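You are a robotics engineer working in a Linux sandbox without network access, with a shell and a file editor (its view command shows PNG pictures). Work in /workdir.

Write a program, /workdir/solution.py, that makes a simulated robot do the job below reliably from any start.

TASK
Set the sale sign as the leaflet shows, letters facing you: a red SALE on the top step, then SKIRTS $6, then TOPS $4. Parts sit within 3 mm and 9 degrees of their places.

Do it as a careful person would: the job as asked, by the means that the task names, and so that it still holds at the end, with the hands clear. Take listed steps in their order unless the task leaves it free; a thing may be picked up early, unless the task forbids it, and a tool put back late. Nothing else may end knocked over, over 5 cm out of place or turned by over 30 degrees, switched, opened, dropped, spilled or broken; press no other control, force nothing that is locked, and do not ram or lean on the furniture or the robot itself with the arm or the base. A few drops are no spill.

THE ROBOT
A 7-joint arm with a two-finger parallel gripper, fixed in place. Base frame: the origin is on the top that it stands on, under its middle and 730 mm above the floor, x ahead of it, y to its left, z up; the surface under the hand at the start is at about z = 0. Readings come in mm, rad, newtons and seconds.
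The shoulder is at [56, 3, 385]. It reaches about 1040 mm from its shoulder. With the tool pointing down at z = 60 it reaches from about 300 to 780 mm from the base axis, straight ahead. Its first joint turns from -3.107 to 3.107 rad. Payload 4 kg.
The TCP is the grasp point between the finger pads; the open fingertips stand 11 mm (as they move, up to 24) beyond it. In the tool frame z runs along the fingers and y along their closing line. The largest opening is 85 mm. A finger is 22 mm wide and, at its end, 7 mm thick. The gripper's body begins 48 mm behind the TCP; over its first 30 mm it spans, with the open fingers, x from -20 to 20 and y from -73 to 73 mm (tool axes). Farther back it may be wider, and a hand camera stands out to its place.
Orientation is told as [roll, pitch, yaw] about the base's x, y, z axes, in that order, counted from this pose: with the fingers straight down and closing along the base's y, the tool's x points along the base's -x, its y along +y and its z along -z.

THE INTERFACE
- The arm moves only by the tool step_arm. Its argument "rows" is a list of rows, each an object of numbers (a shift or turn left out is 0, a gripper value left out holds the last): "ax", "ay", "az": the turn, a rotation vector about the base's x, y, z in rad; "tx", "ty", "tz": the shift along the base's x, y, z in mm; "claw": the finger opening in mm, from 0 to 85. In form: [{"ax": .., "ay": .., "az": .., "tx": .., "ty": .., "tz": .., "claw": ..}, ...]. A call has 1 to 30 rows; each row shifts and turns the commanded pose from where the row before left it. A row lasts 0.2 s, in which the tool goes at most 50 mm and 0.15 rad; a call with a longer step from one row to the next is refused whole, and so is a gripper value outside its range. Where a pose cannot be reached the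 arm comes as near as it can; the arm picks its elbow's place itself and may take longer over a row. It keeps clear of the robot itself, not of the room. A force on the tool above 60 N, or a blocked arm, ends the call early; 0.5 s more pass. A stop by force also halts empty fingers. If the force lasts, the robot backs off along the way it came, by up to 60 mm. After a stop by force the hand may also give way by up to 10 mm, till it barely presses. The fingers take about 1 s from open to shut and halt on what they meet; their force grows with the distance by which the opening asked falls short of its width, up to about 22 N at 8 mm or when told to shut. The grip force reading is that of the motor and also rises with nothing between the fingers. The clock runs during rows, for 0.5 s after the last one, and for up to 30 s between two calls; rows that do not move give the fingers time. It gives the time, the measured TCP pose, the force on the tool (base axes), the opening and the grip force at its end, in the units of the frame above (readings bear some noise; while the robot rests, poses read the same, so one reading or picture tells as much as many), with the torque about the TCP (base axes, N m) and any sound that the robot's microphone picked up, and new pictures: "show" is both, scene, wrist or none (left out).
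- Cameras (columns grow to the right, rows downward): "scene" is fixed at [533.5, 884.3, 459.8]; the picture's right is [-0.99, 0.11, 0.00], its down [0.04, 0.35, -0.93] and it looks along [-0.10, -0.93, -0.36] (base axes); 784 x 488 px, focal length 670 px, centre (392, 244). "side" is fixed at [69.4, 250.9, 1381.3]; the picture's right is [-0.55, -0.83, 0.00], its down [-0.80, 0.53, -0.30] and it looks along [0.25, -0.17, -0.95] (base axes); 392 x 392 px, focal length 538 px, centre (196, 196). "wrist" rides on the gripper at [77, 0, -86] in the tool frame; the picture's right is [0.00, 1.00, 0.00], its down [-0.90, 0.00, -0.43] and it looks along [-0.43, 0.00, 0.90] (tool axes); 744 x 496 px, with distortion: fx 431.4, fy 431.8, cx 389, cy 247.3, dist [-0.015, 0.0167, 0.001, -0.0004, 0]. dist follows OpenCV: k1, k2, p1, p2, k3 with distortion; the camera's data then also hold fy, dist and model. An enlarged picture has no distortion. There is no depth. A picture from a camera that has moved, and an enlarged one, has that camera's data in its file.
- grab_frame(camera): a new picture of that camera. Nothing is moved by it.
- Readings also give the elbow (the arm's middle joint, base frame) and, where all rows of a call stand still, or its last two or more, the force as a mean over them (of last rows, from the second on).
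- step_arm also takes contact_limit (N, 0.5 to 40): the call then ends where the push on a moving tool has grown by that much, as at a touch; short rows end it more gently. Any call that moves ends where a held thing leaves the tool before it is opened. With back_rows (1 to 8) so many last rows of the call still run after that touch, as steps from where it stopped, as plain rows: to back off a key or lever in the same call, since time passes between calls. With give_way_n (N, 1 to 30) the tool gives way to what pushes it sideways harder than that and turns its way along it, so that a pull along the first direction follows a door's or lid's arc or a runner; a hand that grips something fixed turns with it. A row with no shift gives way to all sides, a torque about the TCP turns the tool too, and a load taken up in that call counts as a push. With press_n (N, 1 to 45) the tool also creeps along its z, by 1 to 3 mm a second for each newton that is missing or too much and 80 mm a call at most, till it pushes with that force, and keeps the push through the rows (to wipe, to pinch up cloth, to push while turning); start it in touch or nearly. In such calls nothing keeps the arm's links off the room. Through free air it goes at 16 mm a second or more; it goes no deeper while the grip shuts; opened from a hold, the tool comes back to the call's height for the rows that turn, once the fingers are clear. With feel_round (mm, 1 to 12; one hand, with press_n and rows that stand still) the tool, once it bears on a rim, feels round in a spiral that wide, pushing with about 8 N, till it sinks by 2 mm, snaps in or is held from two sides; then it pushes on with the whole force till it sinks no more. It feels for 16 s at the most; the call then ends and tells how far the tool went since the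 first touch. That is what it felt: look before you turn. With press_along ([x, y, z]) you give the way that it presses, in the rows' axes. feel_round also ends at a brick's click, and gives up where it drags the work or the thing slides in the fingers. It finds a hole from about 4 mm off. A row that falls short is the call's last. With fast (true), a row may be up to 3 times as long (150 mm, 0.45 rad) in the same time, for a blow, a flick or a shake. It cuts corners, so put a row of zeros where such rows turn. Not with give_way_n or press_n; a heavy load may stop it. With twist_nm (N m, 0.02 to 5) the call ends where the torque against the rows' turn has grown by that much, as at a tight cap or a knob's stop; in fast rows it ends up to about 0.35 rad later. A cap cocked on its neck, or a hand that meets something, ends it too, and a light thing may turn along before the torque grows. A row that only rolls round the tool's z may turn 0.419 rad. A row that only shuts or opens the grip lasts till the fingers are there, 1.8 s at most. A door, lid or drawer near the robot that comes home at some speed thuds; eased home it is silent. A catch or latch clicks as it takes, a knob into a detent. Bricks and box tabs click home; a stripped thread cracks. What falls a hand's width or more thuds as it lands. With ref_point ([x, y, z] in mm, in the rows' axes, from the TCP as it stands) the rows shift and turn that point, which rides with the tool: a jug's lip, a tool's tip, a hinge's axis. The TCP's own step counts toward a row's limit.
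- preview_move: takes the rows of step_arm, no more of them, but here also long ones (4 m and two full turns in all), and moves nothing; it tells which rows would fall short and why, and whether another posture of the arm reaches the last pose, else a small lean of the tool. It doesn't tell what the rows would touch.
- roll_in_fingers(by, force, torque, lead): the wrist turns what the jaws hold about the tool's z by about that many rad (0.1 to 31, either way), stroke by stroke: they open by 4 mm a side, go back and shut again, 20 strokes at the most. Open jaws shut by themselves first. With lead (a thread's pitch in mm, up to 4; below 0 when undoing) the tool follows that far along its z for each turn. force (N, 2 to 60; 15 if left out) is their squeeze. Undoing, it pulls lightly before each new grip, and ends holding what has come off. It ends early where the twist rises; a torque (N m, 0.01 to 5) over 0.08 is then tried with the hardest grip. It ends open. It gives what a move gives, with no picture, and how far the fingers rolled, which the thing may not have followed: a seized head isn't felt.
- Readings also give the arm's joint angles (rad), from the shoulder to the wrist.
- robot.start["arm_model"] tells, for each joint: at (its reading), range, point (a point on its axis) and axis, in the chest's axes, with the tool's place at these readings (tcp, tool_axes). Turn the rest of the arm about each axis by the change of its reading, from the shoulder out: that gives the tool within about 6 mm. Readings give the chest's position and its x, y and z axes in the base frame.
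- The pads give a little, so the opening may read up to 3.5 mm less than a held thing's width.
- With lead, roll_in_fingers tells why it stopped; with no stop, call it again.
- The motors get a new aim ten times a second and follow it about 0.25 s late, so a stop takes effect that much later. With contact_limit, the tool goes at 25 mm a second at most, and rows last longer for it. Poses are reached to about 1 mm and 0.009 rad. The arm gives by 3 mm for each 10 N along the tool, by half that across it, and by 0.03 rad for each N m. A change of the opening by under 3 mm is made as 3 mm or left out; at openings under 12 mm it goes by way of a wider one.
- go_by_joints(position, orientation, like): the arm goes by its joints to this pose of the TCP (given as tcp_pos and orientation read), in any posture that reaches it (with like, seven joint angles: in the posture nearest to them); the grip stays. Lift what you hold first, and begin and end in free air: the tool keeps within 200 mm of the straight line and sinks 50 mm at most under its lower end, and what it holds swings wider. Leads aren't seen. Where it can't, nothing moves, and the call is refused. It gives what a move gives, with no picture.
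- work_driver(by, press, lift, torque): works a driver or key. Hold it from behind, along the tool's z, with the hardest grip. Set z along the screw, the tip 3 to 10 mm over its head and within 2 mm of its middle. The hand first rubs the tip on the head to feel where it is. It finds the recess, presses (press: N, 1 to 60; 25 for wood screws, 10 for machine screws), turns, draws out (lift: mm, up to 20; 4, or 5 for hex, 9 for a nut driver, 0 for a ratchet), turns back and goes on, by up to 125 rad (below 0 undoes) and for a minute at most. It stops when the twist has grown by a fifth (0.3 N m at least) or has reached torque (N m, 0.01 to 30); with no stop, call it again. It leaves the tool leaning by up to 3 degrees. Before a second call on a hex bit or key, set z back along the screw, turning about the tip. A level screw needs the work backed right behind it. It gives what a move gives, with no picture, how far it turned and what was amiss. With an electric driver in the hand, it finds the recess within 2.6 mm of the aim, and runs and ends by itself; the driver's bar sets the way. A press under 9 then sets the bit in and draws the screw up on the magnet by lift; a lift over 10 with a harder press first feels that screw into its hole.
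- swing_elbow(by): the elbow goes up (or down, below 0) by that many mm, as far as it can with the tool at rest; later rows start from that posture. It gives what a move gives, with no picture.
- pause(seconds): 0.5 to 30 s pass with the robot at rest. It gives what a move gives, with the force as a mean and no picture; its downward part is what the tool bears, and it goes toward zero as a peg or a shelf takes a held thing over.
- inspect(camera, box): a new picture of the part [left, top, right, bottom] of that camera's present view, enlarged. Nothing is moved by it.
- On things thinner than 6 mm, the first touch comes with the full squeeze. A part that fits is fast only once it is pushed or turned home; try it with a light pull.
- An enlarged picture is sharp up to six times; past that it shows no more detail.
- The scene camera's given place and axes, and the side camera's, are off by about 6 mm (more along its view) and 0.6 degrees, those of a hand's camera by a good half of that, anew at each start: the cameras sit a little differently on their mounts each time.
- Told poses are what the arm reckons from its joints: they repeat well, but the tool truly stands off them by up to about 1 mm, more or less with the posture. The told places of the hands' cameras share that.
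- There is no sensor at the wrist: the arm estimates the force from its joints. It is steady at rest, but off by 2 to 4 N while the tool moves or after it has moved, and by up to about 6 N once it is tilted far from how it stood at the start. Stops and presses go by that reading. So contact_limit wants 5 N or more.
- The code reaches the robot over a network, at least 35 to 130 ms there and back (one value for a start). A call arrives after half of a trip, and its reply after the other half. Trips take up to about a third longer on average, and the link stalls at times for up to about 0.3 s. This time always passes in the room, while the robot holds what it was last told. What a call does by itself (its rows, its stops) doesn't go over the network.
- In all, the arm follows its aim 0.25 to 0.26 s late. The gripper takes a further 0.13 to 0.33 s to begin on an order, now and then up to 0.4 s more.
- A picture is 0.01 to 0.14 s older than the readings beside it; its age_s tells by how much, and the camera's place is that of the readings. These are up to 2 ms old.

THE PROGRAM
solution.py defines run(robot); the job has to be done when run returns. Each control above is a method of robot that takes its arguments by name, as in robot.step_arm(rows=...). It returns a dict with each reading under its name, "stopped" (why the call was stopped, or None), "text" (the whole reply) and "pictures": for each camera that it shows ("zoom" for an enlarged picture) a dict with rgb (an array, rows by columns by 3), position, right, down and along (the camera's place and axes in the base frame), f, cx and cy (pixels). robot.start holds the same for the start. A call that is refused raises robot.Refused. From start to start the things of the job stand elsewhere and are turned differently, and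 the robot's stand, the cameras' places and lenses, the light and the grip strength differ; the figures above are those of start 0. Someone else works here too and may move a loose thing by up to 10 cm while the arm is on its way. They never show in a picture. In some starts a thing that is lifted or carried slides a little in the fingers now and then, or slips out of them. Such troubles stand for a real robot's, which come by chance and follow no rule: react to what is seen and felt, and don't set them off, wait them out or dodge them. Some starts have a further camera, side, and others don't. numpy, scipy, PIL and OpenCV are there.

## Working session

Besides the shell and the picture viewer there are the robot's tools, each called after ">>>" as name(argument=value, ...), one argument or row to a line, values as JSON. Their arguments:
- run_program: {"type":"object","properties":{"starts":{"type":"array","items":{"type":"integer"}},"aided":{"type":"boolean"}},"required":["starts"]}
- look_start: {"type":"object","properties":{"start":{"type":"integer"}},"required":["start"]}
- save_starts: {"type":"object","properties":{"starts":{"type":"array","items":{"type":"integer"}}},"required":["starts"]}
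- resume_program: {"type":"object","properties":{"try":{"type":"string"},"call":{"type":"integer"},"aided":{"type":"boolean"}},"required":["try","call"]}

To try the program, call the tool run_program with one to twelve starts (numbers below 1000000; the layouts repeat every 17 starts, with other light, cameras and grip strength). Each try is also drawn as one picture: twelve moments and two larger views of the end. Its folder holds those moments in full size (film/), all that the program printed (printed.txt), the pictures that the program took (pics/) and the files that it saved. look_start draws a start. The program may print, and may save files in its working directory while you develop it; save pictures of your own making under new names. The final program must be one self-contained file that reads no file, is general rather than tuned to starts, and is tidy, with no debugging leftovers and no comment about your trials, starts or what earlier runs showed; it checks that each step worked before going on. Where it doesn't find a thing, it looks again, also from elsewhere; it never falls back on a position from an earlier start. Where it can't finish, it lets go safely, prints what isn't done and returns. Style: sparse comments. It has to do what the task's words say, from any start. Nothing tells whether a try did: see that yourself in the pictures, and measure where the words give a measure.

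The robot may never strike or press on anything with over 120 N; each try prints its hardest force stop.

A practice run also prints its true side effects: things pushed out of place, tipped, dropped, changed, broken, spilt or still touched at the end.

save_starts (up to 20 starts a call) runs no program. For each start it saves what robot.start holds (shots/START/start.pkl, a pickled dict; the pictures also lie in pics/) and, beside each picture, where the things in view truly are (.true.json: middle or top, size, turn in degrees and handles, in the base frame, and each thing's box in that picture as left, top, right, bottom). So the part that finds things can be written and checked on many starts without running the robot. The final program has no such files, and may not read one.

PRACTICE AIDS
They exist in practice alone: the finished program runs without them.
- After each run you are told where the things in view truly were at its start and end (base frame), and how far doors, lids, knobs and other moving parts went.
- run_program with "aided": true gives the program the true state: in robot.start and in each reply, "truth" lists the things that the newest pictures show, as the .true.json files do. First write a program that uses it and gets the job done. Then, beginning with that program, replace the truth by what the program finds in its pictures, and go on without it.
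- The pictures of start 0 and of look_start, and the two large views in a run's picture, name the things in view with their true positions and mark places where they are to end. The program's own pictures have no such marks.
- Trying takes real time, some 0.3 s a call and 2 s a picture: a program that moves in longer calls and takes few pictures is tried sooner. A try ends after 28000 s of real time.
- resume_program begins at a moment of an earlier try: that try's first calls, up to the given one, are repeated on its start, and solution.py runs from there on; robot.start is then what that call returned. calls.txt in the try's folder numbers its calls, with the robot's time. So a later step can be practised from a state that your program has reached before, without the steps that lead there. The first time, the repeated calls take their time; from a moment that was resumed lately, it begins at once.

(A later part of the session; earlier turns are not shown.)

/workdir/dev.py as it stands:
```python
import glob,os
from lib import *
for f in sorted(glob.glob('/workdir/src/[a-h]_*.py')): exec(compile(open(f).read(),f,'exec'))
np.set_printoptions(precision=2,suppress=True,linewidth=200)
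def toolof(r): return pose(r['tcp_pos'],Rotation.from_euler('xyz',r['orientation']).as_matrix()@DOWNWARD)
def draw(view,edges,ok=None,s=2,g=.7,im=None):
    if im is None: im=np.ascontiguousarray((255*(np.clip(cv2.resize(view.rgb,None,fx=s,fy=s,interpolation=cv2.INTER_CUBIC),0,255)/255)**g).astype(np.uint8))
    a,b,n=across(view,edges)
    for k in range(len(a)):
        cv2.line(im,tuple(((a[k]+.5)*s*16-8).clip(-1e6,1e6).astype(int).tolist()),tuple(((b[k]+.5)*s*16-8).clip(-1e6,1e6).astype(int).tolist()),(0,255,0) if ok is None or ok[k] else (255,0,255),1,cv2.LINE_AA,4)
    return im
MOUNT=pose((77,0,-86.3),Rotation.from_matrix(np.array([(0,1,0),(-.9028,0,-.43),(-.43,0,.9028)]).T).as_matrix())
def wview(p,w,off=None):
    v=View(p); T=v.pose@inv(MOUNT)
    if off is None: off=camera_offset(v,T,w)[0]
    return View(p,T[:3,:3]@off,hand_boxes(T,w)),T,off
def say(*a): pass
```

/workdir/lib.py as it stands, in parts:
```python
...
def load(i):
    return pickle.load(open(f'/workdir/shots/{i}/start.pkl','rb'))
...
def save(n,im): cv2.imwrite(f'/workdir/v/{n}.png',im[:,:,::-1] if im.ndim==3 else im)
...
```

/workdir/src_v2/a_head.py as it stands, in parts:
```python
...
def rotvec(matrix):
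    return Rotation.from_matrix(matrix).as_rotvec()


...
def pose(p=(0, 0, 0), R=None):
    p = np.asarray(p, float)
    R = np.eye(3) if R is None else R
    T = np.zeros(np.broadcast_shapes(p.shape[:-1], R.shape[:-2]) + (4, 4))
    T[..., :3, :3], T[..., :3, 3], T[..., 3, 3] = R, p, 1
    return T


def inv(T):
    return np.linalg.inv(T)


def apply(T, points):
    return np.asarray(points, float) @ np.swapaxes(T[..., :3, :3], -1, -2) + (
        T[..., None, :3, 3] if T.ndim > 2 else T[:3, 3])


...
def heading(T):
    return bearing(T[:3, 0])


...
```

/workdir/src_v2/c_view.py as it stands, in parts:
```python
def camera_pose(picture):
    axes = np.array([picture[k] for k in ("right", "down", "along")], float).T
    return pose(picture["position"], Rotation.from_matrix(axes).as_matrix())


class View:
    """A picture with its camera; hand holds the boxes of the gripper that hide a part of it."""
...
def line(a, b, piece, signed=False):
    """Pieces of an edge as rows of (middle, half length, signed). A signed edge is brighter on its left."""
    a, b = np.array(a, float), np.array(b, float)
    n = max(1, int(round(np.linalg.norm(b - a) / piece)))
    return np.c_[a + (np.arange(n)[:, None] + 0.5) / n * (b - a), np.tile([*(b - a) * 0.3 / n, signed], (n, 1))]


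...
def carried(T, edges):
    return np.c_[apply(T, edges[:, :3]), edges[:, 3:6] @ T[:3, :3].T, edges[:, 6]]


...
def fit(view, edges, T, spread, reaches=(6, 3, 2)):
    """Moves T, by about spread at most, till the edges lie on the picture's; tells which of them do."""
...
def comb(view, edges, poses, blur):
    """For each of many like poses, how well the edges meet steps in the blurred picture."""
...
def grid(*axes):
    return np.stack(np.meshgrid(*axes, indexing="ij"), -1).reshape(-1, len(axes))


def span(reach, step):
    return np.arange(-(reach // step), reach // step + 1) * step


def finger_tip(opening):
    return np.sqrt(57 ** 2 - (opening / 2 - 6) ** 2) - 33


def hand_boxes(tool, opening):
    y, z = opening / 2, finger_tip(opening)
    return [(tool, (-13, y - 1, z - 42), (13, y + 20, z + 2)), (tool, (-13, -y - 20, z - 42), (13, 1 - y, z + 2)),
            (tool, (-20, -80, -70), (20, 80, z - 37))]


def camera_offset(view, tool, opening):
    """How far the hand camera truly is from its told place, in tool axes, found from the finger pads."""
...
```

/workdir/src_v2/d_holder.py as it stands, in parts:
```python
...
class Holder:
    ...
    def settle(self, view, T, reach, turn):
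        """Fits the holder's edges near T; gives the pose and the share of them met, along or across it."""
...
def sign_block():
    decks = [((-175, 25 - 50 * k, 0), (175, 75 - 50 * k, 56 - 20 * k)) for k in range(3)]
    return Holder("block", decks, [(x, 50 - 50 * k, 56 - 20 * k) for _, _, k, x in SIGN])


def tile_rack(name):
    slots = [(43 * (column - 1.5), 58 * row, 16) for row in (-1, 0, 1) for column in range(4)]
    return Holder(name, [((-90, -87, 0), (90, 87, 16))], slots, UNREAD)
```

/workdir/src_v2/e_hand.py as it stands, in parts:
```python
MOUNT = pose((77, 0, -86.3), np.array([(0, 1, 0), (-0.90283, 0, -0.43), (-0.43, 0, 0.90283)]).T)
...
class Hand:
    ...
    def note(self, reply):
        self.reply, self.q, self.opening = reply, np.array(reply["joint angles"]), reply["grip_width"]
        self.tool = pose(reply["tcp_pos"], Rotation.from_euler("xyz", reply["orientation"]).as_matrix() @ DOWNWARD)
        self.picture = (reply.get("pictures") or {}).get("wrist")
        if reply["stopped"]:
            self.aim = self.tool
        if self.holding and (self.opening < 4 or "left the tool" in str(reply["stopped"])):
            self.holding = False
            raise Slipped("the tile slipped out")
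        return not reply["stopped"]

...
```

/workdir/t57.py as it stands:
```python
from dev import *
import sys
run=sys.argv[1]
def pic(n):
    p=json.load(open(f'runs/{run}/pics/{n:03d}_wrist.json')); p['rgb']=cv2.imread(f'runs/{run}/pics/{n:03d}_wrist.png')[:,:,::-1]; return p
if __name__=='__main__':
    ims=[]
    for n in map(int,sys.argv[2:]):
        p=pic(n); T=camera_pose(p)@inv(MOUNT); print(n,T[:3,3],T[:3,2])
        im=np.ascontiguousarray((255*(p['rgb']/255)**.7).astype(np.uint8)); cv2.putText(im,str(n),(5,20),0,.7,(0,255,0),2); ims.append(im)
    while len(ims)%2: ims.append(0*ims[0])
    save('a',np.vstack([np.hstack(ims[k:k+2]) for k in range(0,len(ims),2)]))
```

View /workdir/v/a.png

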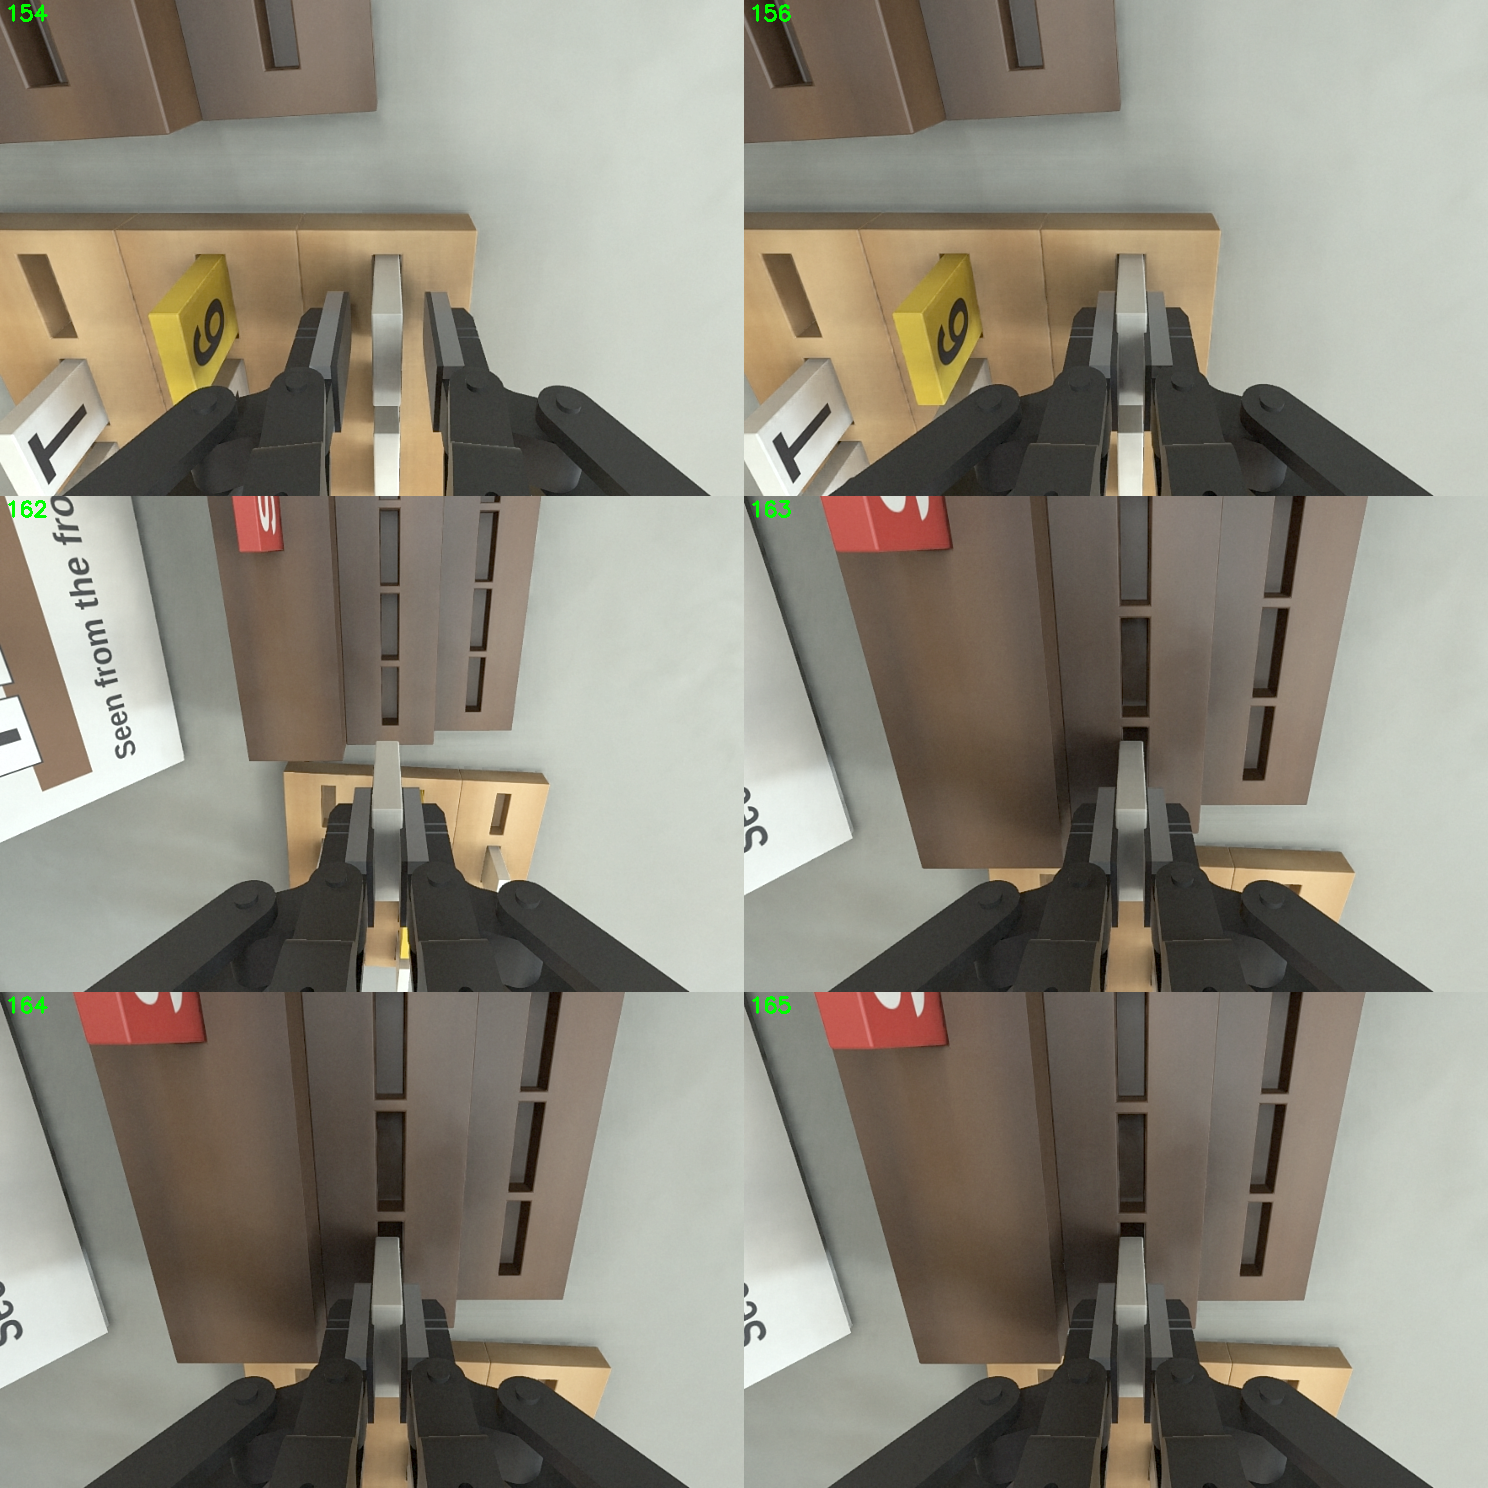

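```bash
cd /workdir && cat > t58.py <<'E'
import sys; sys.argv=['x','025_start113']
from t57 import *
p=pic(2); v=View(p); T=v.pose@inv(MOUNT)
for w in (85,85.3,84):
    print(w,camera_offset(View(p,hand=hand_boxes(T,w)),T,w))
print(load(113)['grip_width'])
off=camera_offset(v,T,85.3)[0]
ims=[]
edges, tip = [], finger_tip(85.3) - 2.9
for side in (-1, 1):
    face, inner, outer = side * (85.3 / 2 + np.array([0, 1.3, 6.35]))
    edges += [line(*[(11, inner, tip), (11, inner, tip - 35)][::side], 5, True),
                  line(*[(11, outer, tip - 35), (11, outer, tip - 12)][::side], 5, True),
                  line((11, inner, tip), (11, outer, tip), 1.7), line((11, inner, tip - 35), (11, outer, tip - 35), 1.7),
                  line((-11, face, tip - 4), (-11, face, tip - 28), 6)]
v,T,_=wview(p,85.3,off)
ims.append(draw(v,carried(T,np.vstack(edges)),s=2)[400:,:])
b=sign_block(); b.pose=P4((450,-46),np.radians(-137)); b.tiles[:4]=[1]*4
v,T,_=wview(pic(163),8,off)
ims.append(draw(v,carried(b.pose,b.edges(v,b.pose)),s=2))
S,sh=b.settle(v,b.pose,4,0.012); print(S[:3,3],np.degrees(heading(S)),sh)
save('a',np.vstack(ims))
E
python t58.py
```

```text
85 (array([ 2.81,  0.67, -7.53]), np.float64(0.9090909090909091))
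85.3 (array([ 3.04,  0.65, -6.67]), np.float64(0.9318181818181818))
84 (array([ 2.05,  0.67, -6.38]), np.float64(0.8863636363636364))
85.3
[451.21 -45.77  -3.39] -133.45574772800774 0.14285714285714285
```

View /workdir/v/a.png

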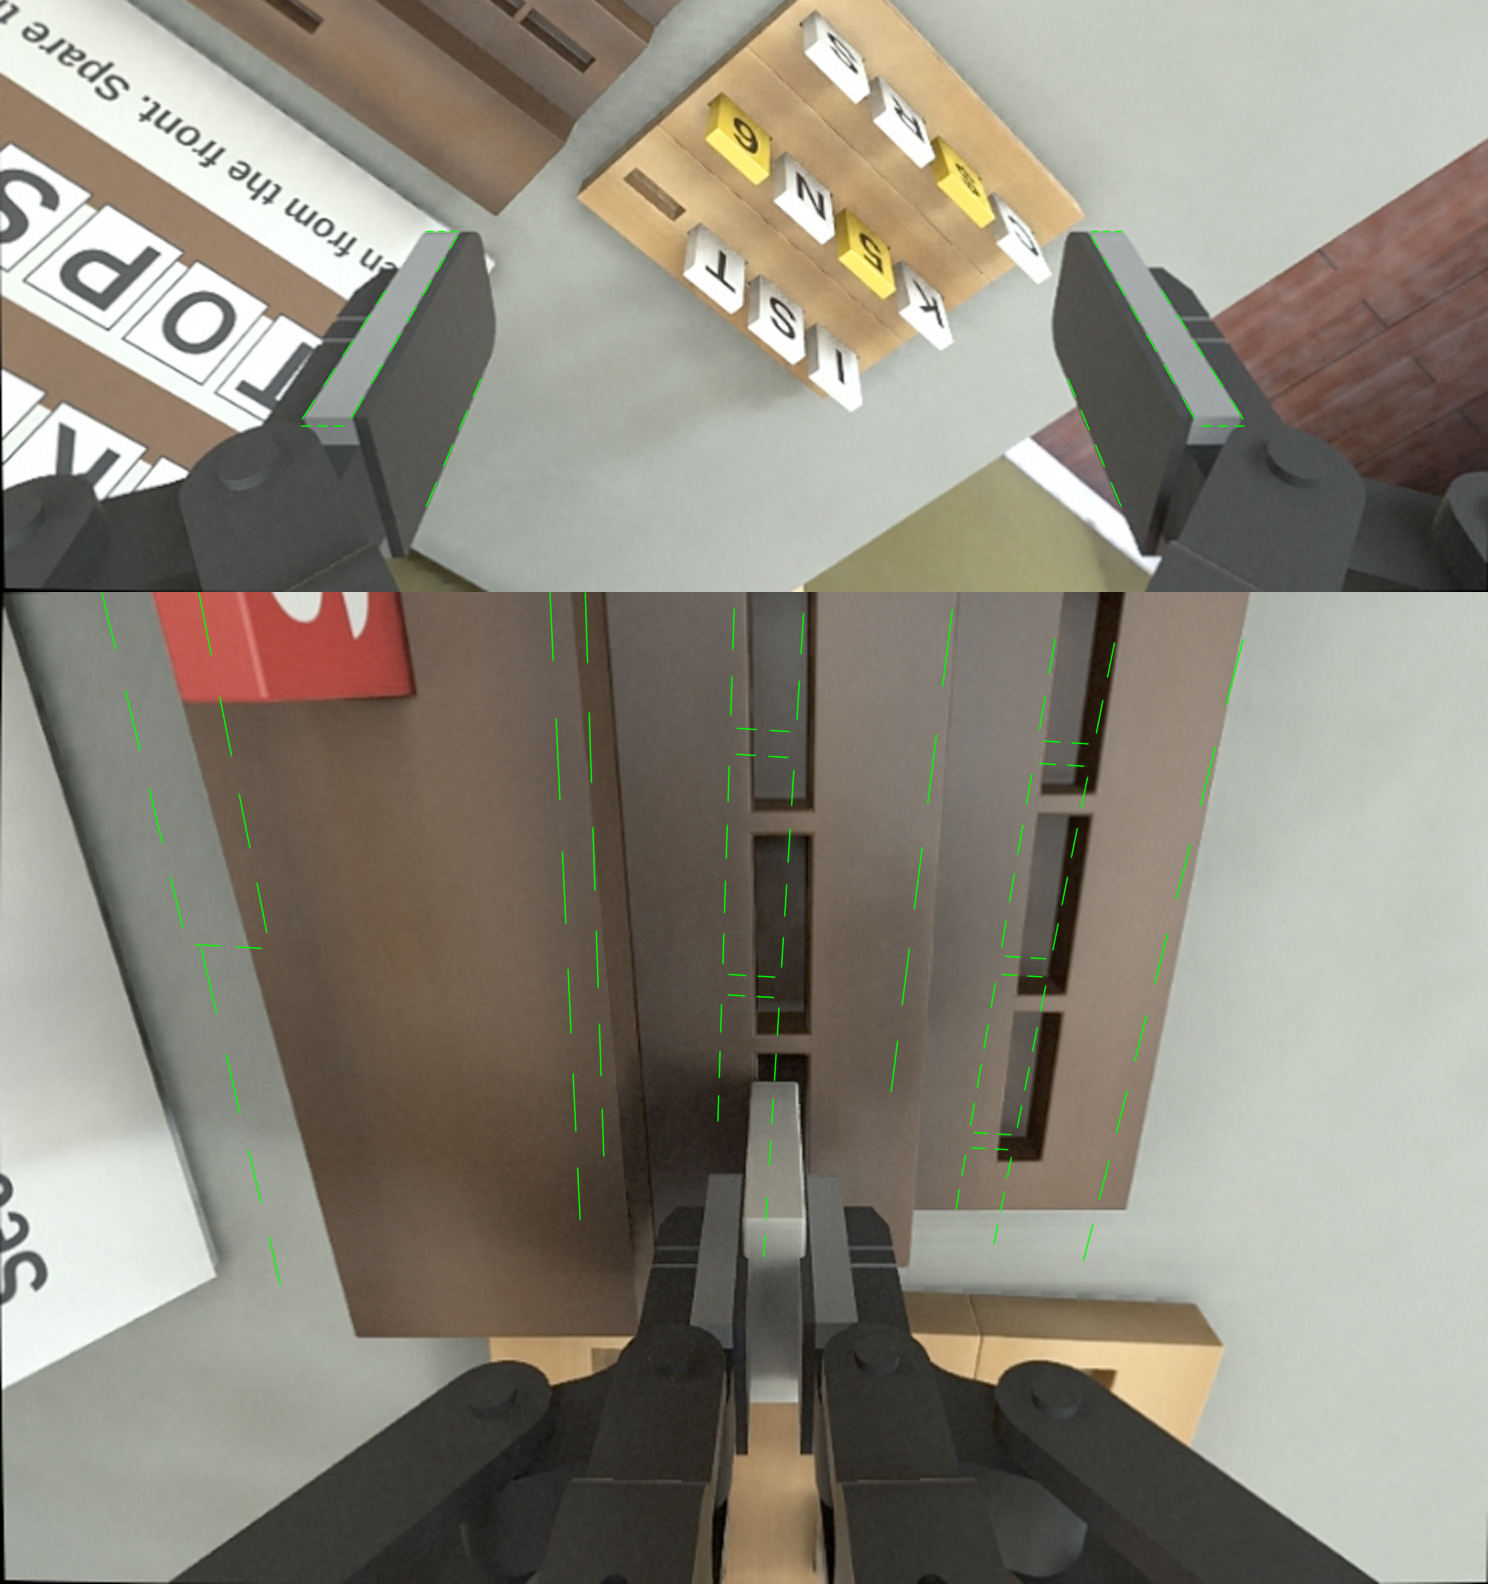

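```bash
cd /workdir && cat > t59.py <<'E'
import sys; sys.argv=['x','025_start113']
from t57 import *
import inspect
src=open('src/c_view.py').read()
p=pic(2); v=View(p); T=v.pose@inv(MOUNT)
def pad_edges(opening):
    edges, tip = [], finger_tip(opening) - 2.9
    for side in (-1, 1):
        face, inner, outer = side * (opening / 2 + np.array([0, 1.3, 6.35]))
        edges += [line(*[(11, inner, tip), (11, inner, tip - 35)][::side], 5, True),
                  line(*[(11, outer, tip - 35), (11, outer, tip - 12)][::side], 5, True),
                  line((11, inner, tip), (11, outer, tip), 1.7), line((11, inner, tip - 35), (11, outer, tip - 35), 1.7),
                  line((-11, face, tip - 4), (-11, face, tip - 28), 6)]
    return np.vstack(edges)
E=pad_edges(85.3)
for reach in (7,10,14):
    G=grid(*[span(reach,.5)]*3); poses=T@pose(G); m=comb(v,E,poses,1.5)
    F,good=fit(v,E,poses[m.argmax()],[2]*3+[.003]*3,(3,2,2))
    print(reach,G[m.argmax()],m.max(),-apply(inv(T), apply(F, (0, 0, 10))) + (0, 0, 10),good.mean(),np.degrees(rotvec((inv(T)@F)[:3,:3])))
# camera pose from the holders
P=tp(113)
hs=[sign_block(),tile_rack('l'),tile_rack('r')]
for h,Q in zip(hs,P): h.pose=Q
hs[1].tiles=LAYOUT[0]; hs[2].tiles=LAYOUT[1]
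off=np.array([3.04,.65,-6.67])
for n,k in ((7,1),(22,2),(29,0),(34,2),(35,2),(46,0),(47,0),(152,1),(153,1),(162,0),(163,0)):
    v,T,_=wview(pic(n),24,off); h=hs[k]
    S,sh=h.settle(v,h.pose,8,0.02)
    S2,good=fit(v,h.edges(v,S),S,(10,10,10,.02,.02,.02),(3,2,2))
    C=h.pose@inv(S2)@v.pose   # true camera
    D=inv(T)@C@inv(MOUNT)
    print(n,h.name,'share %.2f good %.2f'%(sh,good.mean()),'S-true',(S[:3,3]-h.pose[:3,3]),'cam off',(inv(T)@C)[:3,3]-MOUNT[:3,3],'rot',np.degrees(rotvec(D[:3,:3])))
E
python t59.py
```

```text
7 [-3. -1.  7.] 0.9383461 [ 3.04  0.65 -6.67] 0.9318181818181818 [ 0.03  0.   -0.01]
10 [-3.5 -0.5  8. ] 0.97082037 [ 3.03  0.66 -7.88] 0.9318181818181818 [ 0.05 -0.01 -0.02]
14 [-3.5 -0.5  8. ] 0.97082037 [ 3.03  0.66 -7.88] 0.9318181818181818 [ 0.05 -0.01 -0.02]
7 l share 0.97 good 0.95 S-true [ 0.87 -3.8  -3.36] cam off [  4.68   0.48 -11.3 ] rot [-0.1   0.04 -0.13]
22 r share 0.99 good 0.99 S-true [ 3.28 -2.7  -3.01] cam off [  5.23  -0.57 -11.1 ] rot [-0.08  0.01 -0.17]
29 block share 0.91 good 0.94 S-true [-1.39  3.34 -3.73] cam off [  4.53  -0.09 -10.9 ] rot [-0.38  0.05 -0.36]
34 r share 0.98 good 0.99 S-true [ 3.02  1.87 -3.23] cam off [  5.84   0.83 -10.81] rot [-0.1  -0.05 -0.11]
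35 r share 0.83 good 0.85 S-true [ 2.57  1.99 -2.53] cam off [  5.85  -0.06 -10.25] rot [-0.31 -0.08 -0.15]
46 block share 0.90 good 0.96 S-true [ 2.99  2.31 -2.98] cam off [  5.47   0.25 -10.42] rot [-0.26  0.01 -0.37]
47 block share 0.92 good 0.93 S-true [ 2.79  2.87 -3.28] cam off [  5.59  -0.22 -10.68] rot [-0.31  0.03 -0.33]
152 l share 0.98 good 0.93 S-true [ 2.43  1.03 -3.61] cam off [  4.9    0.36 -10.94] rot [-0.22  0.16 -0.1 ]
153 l share 0.90 good 1.00 S-true [ 1.68  1.38 -3.69] cam off [  4.69   0.2  -11.07] rot [-0.18  0.18 -0.04]
162 block share 0.89 good 0.90 S-true [ 2.44  1.69 -3.83] cam off [  5.25   1.43 -10.78] rot [-0.07  0.17 -0.38]
163 block share 0.82 good 0.83 S-true [ 2.25  2.   -3.48] cam off [  5.99   0.47 -10.33] rot [-0.29  0.03 -0.36]
```

```bash
cd /workdir && cat > t60.py <<'E'
from dev import *
import os
def pad_edges(opening):
    edges, tip = [], finger_tip(opening) - 2.9
    for side in (-1, 1):
        face, inner, outer = side * (opening / 2 + np.array([0, 1.3, 6.35]))
        edges += [line(*[(11, inner, tip), (11, inner, tip - 35)][::side], 5, True),
                  line(*[(11, outer, tip - 35), (11, outer, tip - 12)][::side], 5, True),
                  line((11, inner, tip), (11, outer, tip), 1.7), line((11, inner, tip - 35), (11, outer, tip - 35), 1.7),
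                  line((-11, face, tip - 4), (-11, face, tip - 28), 6)]
    return np.vstack(edges)
if __name__=='__main__':
  for i in sorted(map(int,os.listdir('shots'))):
    s=load(i); p=s['pictures']['wrist']; T=toolof(s); M=inv(T)@camera_pose(p)
    v=View(p); E=pad_edges(s['grip_width'])
    G=grid(span(8,.7),span(8,.7),span(16,.7)); poses=T@pose(G); m=comb(v,E,poses,1.5)
    F,good=fit(v,E,poses[m.argmax()],[2]*3+[.003]*3,(3,2,2))
    print(i,M[:3,3],p['f'],p['cx'],p['cy'],s['grip_width'],'off',-apply(inv(T), apply(F, (0, 0, 10))) + (0, 0, 10),'%.2f'%good.mean())
E
python t60.py; ls runs/025_start110 runs/025_start110/pics | head -20
```

```text
0 [ 76.53   0.08 -86.15] 431.4 389.0 247.3 85.3 off [-4.09  0.68  5.29] 0.91
1 [ 76.43  -0.53 -86.45] 431.4 389.0 247.3 85.2 off [ 0.05 -1.04  6.04] 0.84
2 [ 77.27   0.   -86.45] 431.4 389.0 247.3 85.1 off [4.91 1.88 3.92] 0.98
3 [ 77.23  -0.07 -86.35] 431.4 389.0 247.3 85.3 off [ 3.1  -2.96 -4.78] 0.84
4 [ 76.8    0.45 -86.4 ] 431.4 389.0 247.3 85.1 off [-2.62  1.1   1.43] 0.86
5 [ 76.73   0.07 -86.15] 431.4 389.0 247.3 85.3 off [ 3.09  3.54 -7.37] 0.86
6 [ 77.    -0.45 -86.2 ] 431.4 389.0 247.3 85.0 off [1.19 1.96 1.23] 0.86
7 [ 76.43   0.46 -86.26] 431.4 389.0 247.3 85.2 off [-0.85 -4.36 -3.35] 0.95
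8 [ 76.5   0.1 -86.4] 431.4 389.0 247.3 85.2 off [-4.26  0.21  4.26] 0.89
9 [ 76.2    0.45 -86.  ] 431.4 389.0 247.3 85.1 off [-0.94  0.17 -2.7 ] 0.89
10 [ 76.7    0.15 -86.2 ] 431.4 389.0 247.3 85.0 off [ 1.77 -0.73  2.3 ] 0.95
11 [ 76.7   0.5 -86.4] 431.4 389.0 247.3 85.3 off [-0.57 -2.55 -1.6 ] 0.91
12 [ 76.8  -0.5 -86.3] 431.4 389.0 247.3 85.2 off [-0.42  1.08  1.48] 0.91
13 [ 77.03   0.15 -86.55] 431.4 389.0 247.3 85.1 off [-2.27 -2.15 -0.14] 0.89
14 [ 77.4   0.  -86.2] 431.4 389.0 247.3 85.2 off [-4.76 -2.25  6.76] 0.86
15 [ 77.1   -0.16 -86.4 ] 431.4 389.0 247.3 85.1 off [-4.72  2.08 -2.32] 0.89
16 [ 76.4    0.03 -86.2 ] 431.4 389.0 247.3 85.1 off [ 5.18  1.72 -6.88] 0.89
113 [ 75.27   0.1  -83.75] 431.4 389.0 247.3 85.3 off [  4.95   0.5  -10.27] 0.95
120 [ 77.17  -0.27 -86.35] 431.4 389.0 247.3 85.2 off [-1.39 -1.47 -0.1 ] 0.86
200 [ 77.2   0.1 -86.1] 431.4 389.0 247.3 85.2 off [-2.87  1.94  5.83] 0.82
201 [ 76.96  -0.04 -86.51] 431.4 389.0 247.3 85.1 off [-0.68  4.87  3.8 ] 0.91
202 [ 77.23   0.2  -86.25] 431.4 389.0 247.3 85.1 off [ 0.26 -1.2  -2.16] 0.86
203 [ 76.51  -0.6  -86.18] 431.4 389.0 247.3 85.2 off [ 2.41 -2.76  0.28] 0.93
204 [ 76.8   -0.35 -86.  ] 431.4 389.0 247.3 85.3 off [ 4.58 -1.26 -0.4 ] 0.86
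205 [ 76.64   0.65 -86.33] 431.4 389.0 247.3 85.2 off [ 2.71 -0.53  0.64] 0.89
206 [ 77.11   0.07 -86.38] 431.4 389.0 247.3 85.1 off [ 2.56 -0.06  0.27] 0.84
207 [ 77.1  -0.1 -86. ] 431.4 389.0 247.3 85.2 off [ 1.88 -3.19  0.16] 0.89
208 [ 76.8   -0.42 -86.2 ] 431.4 389.0 247.3 85.1 off [-2.5   0.33  5.6 ] 0.91
209 [ 77.3    0.29 -86.2 ] 431.4 389.0 247.3 85.2 off [ 1.98  1.99 -2.56] 0.84
210 [ 76.7    0.25 -86.2 ] 431.4 389.0 247.3 85.3 off [-2.42  0.64  1.71] 0.86
211 [ 76.3   0.1 -86.3] 431.4 389.0 247.3 85.2 off [-0.63  0.12  0.79] 0.93
212 [ 76.4   -0.35 -86.2 ] 431.4 389.0 247.3 85.0 off [2.93 1.53 0.59] 0.93
213 [ 77.1   0.5 -86.1] 431.4 389.0 247.3 85.3 off [ 2.04 -0.07 -1.46] 0.91
214 [ 76.9   -0.55 -86.3 ] 431.4 389.0 247.3 85.2 off [ 2.22  2.84 -1.42] 0.86
215 [ 76.4    0.42 -86.1 ] 431.4 389.0 247.3 85.1 off [ 1.06  1.95 -0.53] 0.89
216 [ 76.4   -0.06 -86.4 ] 431.4 389.0 247.3 85.3 off [ 0.43  1.83 -0.43] 0.89
217 [ 76.9   0.  -86.3] 431.4 389.0 247.3 85.2 off [ 2.7   1.63 -5.06] 0.86
218 [ 76.7   0.1 -86.2] 431.4 389.0 247.3 85.2 off [ 2.16 -1.15  0.98] 0.86
219 [ 77.37   0.15 -86.35] 431.4 389.0 247.3 85.2 off [-5.46  0.26 10.05] 0.91
runs/025_start110:
calls.txt
film
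film.png
pics
printed.txt
solution.py

runs/025_start110/pics:
000_scene.json
000_scene.png
000_side.json
000_side.png
000_wrist.json
000_wrist.png
002_wrist.json
002_wrist.png
013_wrist.json
013_wrist.png
020_wrist.json
```

```bash
cd /workdir && cat > t61.py <<'E'
from dev import *
import os
for i in sorted(map(int,os.listdir('shots'))):
    s=load(i); p=s['pictures']['wrist']; T=toolof(s); C=camera_pose(p); R=(C@inv(MOUNT))[:3,:3]
    print(i,R.T@(C[:3,3]-T[:3,3]),rotvec(T[:3,:3].T@R)*1000,s['orientation'])
print(load(113)['text'])
print(load(113).keys(), load(113)['pictures']['wrist'].keys())
E
python t61.py
```

```text
0 [ 76.48   0.08 -86.19] [-0.1  -0.5   0.11] [-0.002, -0.002, 0.002]
1 [ 76.63  -0.53 -86.27] [ 0.77  2.36 -0.81] [0.002, -0.002, 0.0]
2 [ 77.12  -0.02 -86.58] [-0.09 -1.78  0.4 ] [0.0, 0.002, 0.0]
3 [ 77.24  -0.   -86.35] [ 0.62  0.12 -1.61] [-0.002, -0.002, 0.0]
4 [ 76.65   0.54 -86.53] [ 1.15 -1.75 -2.46] [0.0, 0.0, -0.002]
5 [ 76.71   0.02 -86.17] [ 0.25 -0.19  0.35] [0.002, -0.002, 0.0]
6 [ 77.07  -0.53 -86.14] [ 1.18  0.81 -0.26] [0.0, 0.0, 0.002]
7 [ 76.33   0.56 -86.34] [-1.81 -1.08  0.81] [-0.004, -0.002, 0.004]
8 [ 76.51   0.24 -86.39] [-0.53  0.13 -1.18] [0.0, 0.0, 0.0]
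9 [ 76.17   0.52 -86.02] [-1.46 -0.31  0.71] [0.0, 0.0, -0.002]
10 [ 76.7   0.3 -86.2] [ 0.    0.   -2.05] [0.0, 0.0, -0.002]
11 [ 76.61   0.54 -86.48] [ 0.37 -0.98 -0.92] [0.0, 0.0, 0.0]
12 [ 76.82  -0.53 -86.28] [ 0.87  0.22 -0.6 ] [0.0, 0.0, 0.0]
13 [ 77.08   0.28 -86.51] [-1.39  0.57 -0.04] [0.0, -0.002, 0.002]
14 [ 77.5    0.04 -86.11] [-0.21  1.16 -0.26] [0.0, 0.0, 0.0]
15 [ 77.22  -0.21 -86.3 ] [-0.2   1.37  0.92] [0.002, 0.0, -0.003]
16 [ 76.34   0.21 -86.25] [-0.69 -0.67 -1.59] [-0.002, 0.0, 0.0]
113 [ 75.07   0.15 -83.92] [-0.29 -2.31 -0.38] [0.0, 0.002, 0.0]
120 [ 77.14  -0.48 -86.37] [ 1.87 -0.35  0.65] [0.002, 0.002, 0.002]
200 [ 77.08   0.14 -86.2 ] [-0.42 -1.34  0.  ] [0.0, 0.0, 0.0]
201 [ 76.92  -0.25 -86.54] [ 1.71 -0.41  0.78] [0.002, -0.004, 0.005]
202 [ 77.17   0.28 -86.3 ] [-0.62 -0.64 -0.3 ] [0.0, -0.002, 0.0]
203 [ 76.64  -0.5  -86.07] [-0.45  1.45 -0.8 ] [0.0, -0.001, 0.0]
204 [ 76.72  -0.52 -86.08] [ 0.36 -0.98  1.81] [0.0, 0.0, 0.002]
205 [ 76.54   0.74 -86.42] [-0.82 -1.12 -0.19] [0.0, -0.003, 0.002]
206 [ 77.13   0.03 -86.36] [ 0.53  0.2  -0.01] [0.002, -0.001, 0.0]
207 [ 77.12  -0.14 -85.98] [ 1.31  0.22 -0.91] [0.0, 0.0, 0.0]
208 [ 76.77  -0.34 -86.22] [-0.56 -0.31 -0.4 ] [-0.002, 0.0, 0.002]
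209 [ 77.32   0.33 -86.18] [-1.42  0.22  0.97] [0.001, 0.0, 0.0]
210 [ 76.64   0.34 -86.26] [ 0.17 -0.72 -1.39] [0.0, 0.0, -0.002]
211 [ 76.25  -0.14 -86.35] [ 1.73 -0.63  1.19] [0.0, 0.0, 0.0]
212 [ 76.39  -0.37 -86.21] [-0.53 -0.09  0.87] [0.0, 0.0, 0.002]
213 [ 77.06   0.42 -86.13] [-0.08 -0.45  1.09] [0.0, 0.0, 0.0]
214 [ 76.9  -0.6 -86.3] [ 1.61 -0.   -1.26] [0.0, 0.0, -0.002]
215 [ 76.46   0.39 -86.05] [0.39 0.67 0.  ] [0.002, 0.0, -0.002]
216 [ 76.3    0.04 -86.49] [-1.37 -1.16  0.29] [0.002, 0.0, -0.003]
217 [ 77.06   0.22 -86.16] [-0.61  1.88 -2.19] [0.0, 0.0, 0.0]
218 [ 76.78   0.17 -86.12] [-0.29  0.98 -0.59] [0.0, 0.0, 0.0]
219 [ 77.33   0.42 -86.38] [-0.52 -0.43 -2.91] [0.0, 0.002, -0.002]
time: 0.0
tcp_pos: [475.7, 131.2, 280.0]
orientation: [0.0, 0.002, 0.0]
wrist_force: [0.0, 0.0, 0.0]
wrist_torque: [0.0, 0.0, 0.0]
grip_width: 85.3
gripper_force: 0.0
joint angles: [-0.225, 0.567, -0.801, 1.717, 0.459, 1.056, 2.412]
elbow: [274.9, -57.0, 741.8]
chest position: [0.2, 0.0, 384.8]
chest axes: [[1.0, 0.0, 0.0], [0.0, 1.0, 0.0], [0.0, 0.0, 1.0]]
dict_keys(['stopped', 'text', 'time', 'tcp_pos', 'orientation', 'wrist_force', 'wrist_torque', 'grip_width', 'gripper_force', 'joint angles', 'elbow', 'chest position', 'chest axes', 'pictures', 'arm_model']) dict_keys(['position', 'right', 'down', 'along', 'f', 'cx', 'cy', 'fy', 'dist', 'model', 'age_s', 'rgb'])
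```

>>> save_starts(
  starts=[220,221,222,223,224,225,226,227,228,229,230,231,232,233,234,235,236,237,238,239],
)

```text
shots/220: start.pkl, pics/000_scene.true.json, pics/000_wrist.true.json, pics/000_side.true.json
shots/221: start.pkl, pics/000_scene.true.json, pics/000_wrist.true.json, pics/000_side.true.json
shots/222: start.pkl, pics/000_scene.true.json, pics/000_wrist.true.json, pics/000_side.true.json
shots/223: start.pkl, pics/000_scene.true.json, pics/000_wrist.true.json, pics/000_side.true.json
shots/224: start.pkl, pics/000_scene.true.json, pics/000_wrist.true.json, pics/000_side.true.json
shots/225: start.pkl, pics/000_scene.true.json, pics/000_wrist.true.json, pics/000_side.true.json
shots/226: start.pkl, pics/000_scene.true.json, pics/000_wrist.true.json, pics/000_side.true.json
shots/227: start.pkl, pics/000_scene.true.json, pics/000_wrist.true.json, pics/000_side.true.json
shots/228: start.pkl, pics/000_scene.true.json, pics/000_wrist.true.json, pics/000_side.true.json
shots/229: start.pkl, pics/000_scene.true.json, pics/000_wrist.true.json, pics/000_side.true.json
shots/230: start.pkl, pics/000_scene.true.json, pics/000_wrist.true.json, pics/000_side.true.json
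shots/231: start.pkl, pics/000_scene.true.json, pics/000_wrist.true.json, pics/000_side.true.json
shots/232: start.pkl, pics/000_scene.true.json, pics/000_wrist.true.json, pics/000_side.true.json
shots/233: start.pkl, pics/000_scene.true.json, pics/000_wrist.true.json, pics/000_side.true.json
shots/234: start.pkl, pics/000_scene.true.json, pics/000_wrist.true.json, pics/000_side.true.json
shots/235: start.pkl, pics/000_scene.true.json, pics/000_wrist.true.json, pics/000_side.true.json
shots/236: start.pkl, pics/000_scene.true.json, pics/000_wrist.true.json, pics/000_side.true.json
shots/237: start.pkl, pics/000_scene.true.json, pics/000_wrist.true.json, pics/000_side.true.json
shots/238: start.pkl, pics/000_scene.true.json, pics/000_wrist.true.json, pics/000_side.true.json
shots/239: start.pkl, pics/000_scene.true.json, pics/000_wrist.true.json, pics/000_side.true.json
```

>>> save_starts(
  starts=[240,241,242,243,244,245,246,247,248,249,250,251,252,253,254,255,256,257,258,259],
)

```text
shots/240: start.pkl, pics/000_scene.true.json, pics/000_wrist.true.json, pics/000_side.true.json
shots/241: start.pkl, pics/000_scene.true.json, pics/000_wrist.true.json, pics/000_side.true.json
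shots/242: start.pkl, pics/000_scene.true.json, pics/000_wrist.true.json, pics/000_side.true.json
shots/243: start.pkl, pics/000_scene.true.json, pics/000_wrist.true.json, pics/000_side.true.json
shots/244: start.pkl, pics/000_scene.true.json, pics/000_wrist.true.json, pics/000_side.true.json
shots/245: start.pkl, pics/000_scene.true.json, pics/000_wrist.true.json, pics/000_side.true.json
shots/246: start.pkl, pics/000_scene.true.json, pics/000_wrist.true.json, pics/000_side.true.json
shots/247: start.pkl, pics/000_scene.true.json, pics/000_wrist.true.json, pics/000_side.true.json
shots/248: start.pkl, pics/000_scene.true.json, pics/000_wrist.true.json, pics/000_side.true.json
shots/249: start.pkl, pics/000_scene.true.json, pics/000_wrist.true.json, pics/000_side.true.json
shots/250: start.pkl, pics/000_scene.true.json, pics/000_wrist.true.json, pics/000_side.true.json
shots/251: start.pkl, pics/000_scene.true.json, pics/000_wrist.true.json, pics/000_side.true.json
shots/252: start.pkl, pics/000_scene.true.json, pics/000_wrist.true.json, pics/000_side.true.json
shots/253: start.pkl, pics/000_scene.true.json, pics/000_wrist.true.json, pics/000_side.true.json
shots/254: start.pkl, pics/000_scene.true.json, pics/000_wrist.true.json, pics/000_side.true.json
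shots/255: start.pkl, pics/000_scene.true.json, pics/000_wrist.true.json, pics/000_side.true.json
shots/256: start.pkl, pics/000_scene.true.json, pics/000_wrist.true.json, pics/000_side.true.json
shots/257: start.pkl, pics/000_scene.true.json, pics/000_wrist.true.json, pics/000_side.true.json
shots/258: start.pkl, pics/000_scene.true.json, pics/000_wrist.true.json, pics/000_side.true.json
shots/259: start.pkl, pics/000_scene.true.json, pics/000_wrist.true.json, pics/000_side.true.json
```

>>> save_starts(
  starts=[260,261,262,263,264,265,266,267,268,269,270,271,272,273,274,275,276,277,278,279],
)

```text
shots/260: start.pkl, pics/000_scene.true.json, pics/000_wrist.true.json, pics/000_side.true.json
shots/261: start.pkl, pics/000_scene.true.json, pics/000_wrist.true.json, pics/000_side.true.json
shots/262: start.pkl, pics/000_scene.true.json, pics/000_wrist.true.json, pics/000_side.true.json
shots/263: start.pkl, pics/000_scene.true.json, pics/000_wrist.true.json, pics/000_side.true.json
shots/264: start.pkl, pics/000_scene.true.json, pics/000_wrist.true.json, pics/000_side.true.json
shots/265: start.pkl, pics/000_scene.true.json, pics/000_wrist.true.json, pics/000_side.true.json
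shots/266: start.pkl, pics/000_scene.true.json, pics/000_wrist.true.json, pics/000_side.true.json
shots/267: start.pkl, pics/000_scene.true.json, pics/000_wrist.true.json, pics/000_side.true.json
shots/268: start.pkl, pics/000_scene.true.json, pics/000_wrist.true.json, pics/000_side.true.json
shots/269: start.pkl, pics/000_scene.true.json, pics/000_wrist.true.json, pics/000_side.true.json
shots/270: start.pkl, pics/000_scene.true.json, pics/000_wrist.true.json, pics/000_side.true.json
shots/271: start.pkl, pics/000_scene.true.json, pics/000_wrist.true.json, pics/000_side.true.json
shots/272: start.pkl, pics/000_scene.true.json, pics/000_wrist.true.json, pics/000_side.true.json
shots/273: start.pkl, pics/000_scene.true.json, pics/000_wrist.true.json, pics/000_side.true.json
shots/274: start.pkl, pics/000_scene.true.json, pics/000_wrist.true.json, pics/000_side.true.json
shots/275: start.pkl, pics/000_scene.true.json, pics/000_wrist.true.json, pics/000_side.true.json
shots/276: start.pkl, pics/000_scene.true.json, pics/000_wrist.true.json, pics/000_side.true.json
shots/277: start.pkl, pics/000_scene.true.json, pics/000_wrist.true.json, pics/000_side.true.json
shots/278: start.pkl, pics/000_scene.true.json, pics/000_wrist.true.json, pics/000_side.true.json
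shots/279: start.pkl, pics/000_scene.true.json, pics/000_wrist.true.json, pics/000_side.true.json
```

>>> save_starts(
  starts=[280,281,282,283,284,285,286,287,288,289,290,291,292,293,294,295,296,297,298,299],
)

```text
shots/280: start.pkl, pics/000_scene.true.json, pics/000_wrist.true.json, pics/000_side.true.json
shots/281: start.pkl, pics/000_scene.true.json, pics/000_wrist.true.json, pics/000_side.true.json
shots/282: start.pkl, pics/000_scene.true.json, pics/000_wrist.true.json, pics/000_side.true.json
shots/283: start.pkl, pics/000_scene.true.json, pics/000_wrist.true.json, pics/000_side.true.json
shots/284: start.pkl, pics/000_scene.true.json, pics/000_wrist.true.json, pics/000_side.true.json
shots/285: start.pkl, pics/000_scene.true.json, pics/000_wrist.true.json, pics/000_side.true.json
shots/286: start.pkl, pics/000_scene.true.json, pics/000_wrist.true.json, pics/000_side.true.json
shots/287: start.pkl, pics/000_scene.true.json, pics/000_wrist.true.json, pics/000_side.true.json
shots/288: start.pkl, pics/000_scene.true.json, pics/000_wrist.true.json, pics/000_side.true.json
shots/289: start.pkl, pics/000_scene.true.json, pics/000_wrist.true.json, pics/000_side.true.json
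shots/290: start.pkl, pics/000_scene.true.json, pics/000_wrist.true.json, pics/000_side.true.json
shots/291: start.pkl, pics/000_scene.true.json, pics/000_wrist.true.json, pics/000_side.true.json
shots/292: start.pkl, pics/000_scene.true.json, pics/000_wrist.true.json, pics/000_side.true.json
shots/293: start.pkl, pics/000_scene.true.json, pics/000_wrist.true.json, pics/000_side.true.json
shots/294: start.pkl, pics/000_scene.true.json, pics/000_wrist.true.json, pics/000_side.true.json
shots/295: start.pkl, pics/000_scene.true.json, pics/000_wrist.true.json, pics/000_side.true.json
shots/296: start.pkl, pics/000_scene.true.json, pics/000_wrist.true.json, pics/000_side.true.json
shots/297: start.pkl, pics/000_scene.true.json, pics/000_wrist.true.json, pics/000_side.true.json
shots/298: start.pkl, pics/000_scene.true.json, pics/000_wrist.true.json, pics/000_side.true.json
shots/299: start.pkl, pics/000_scene.true.json, pics/000_wrist.true.json, pics/000_side.true.json
```

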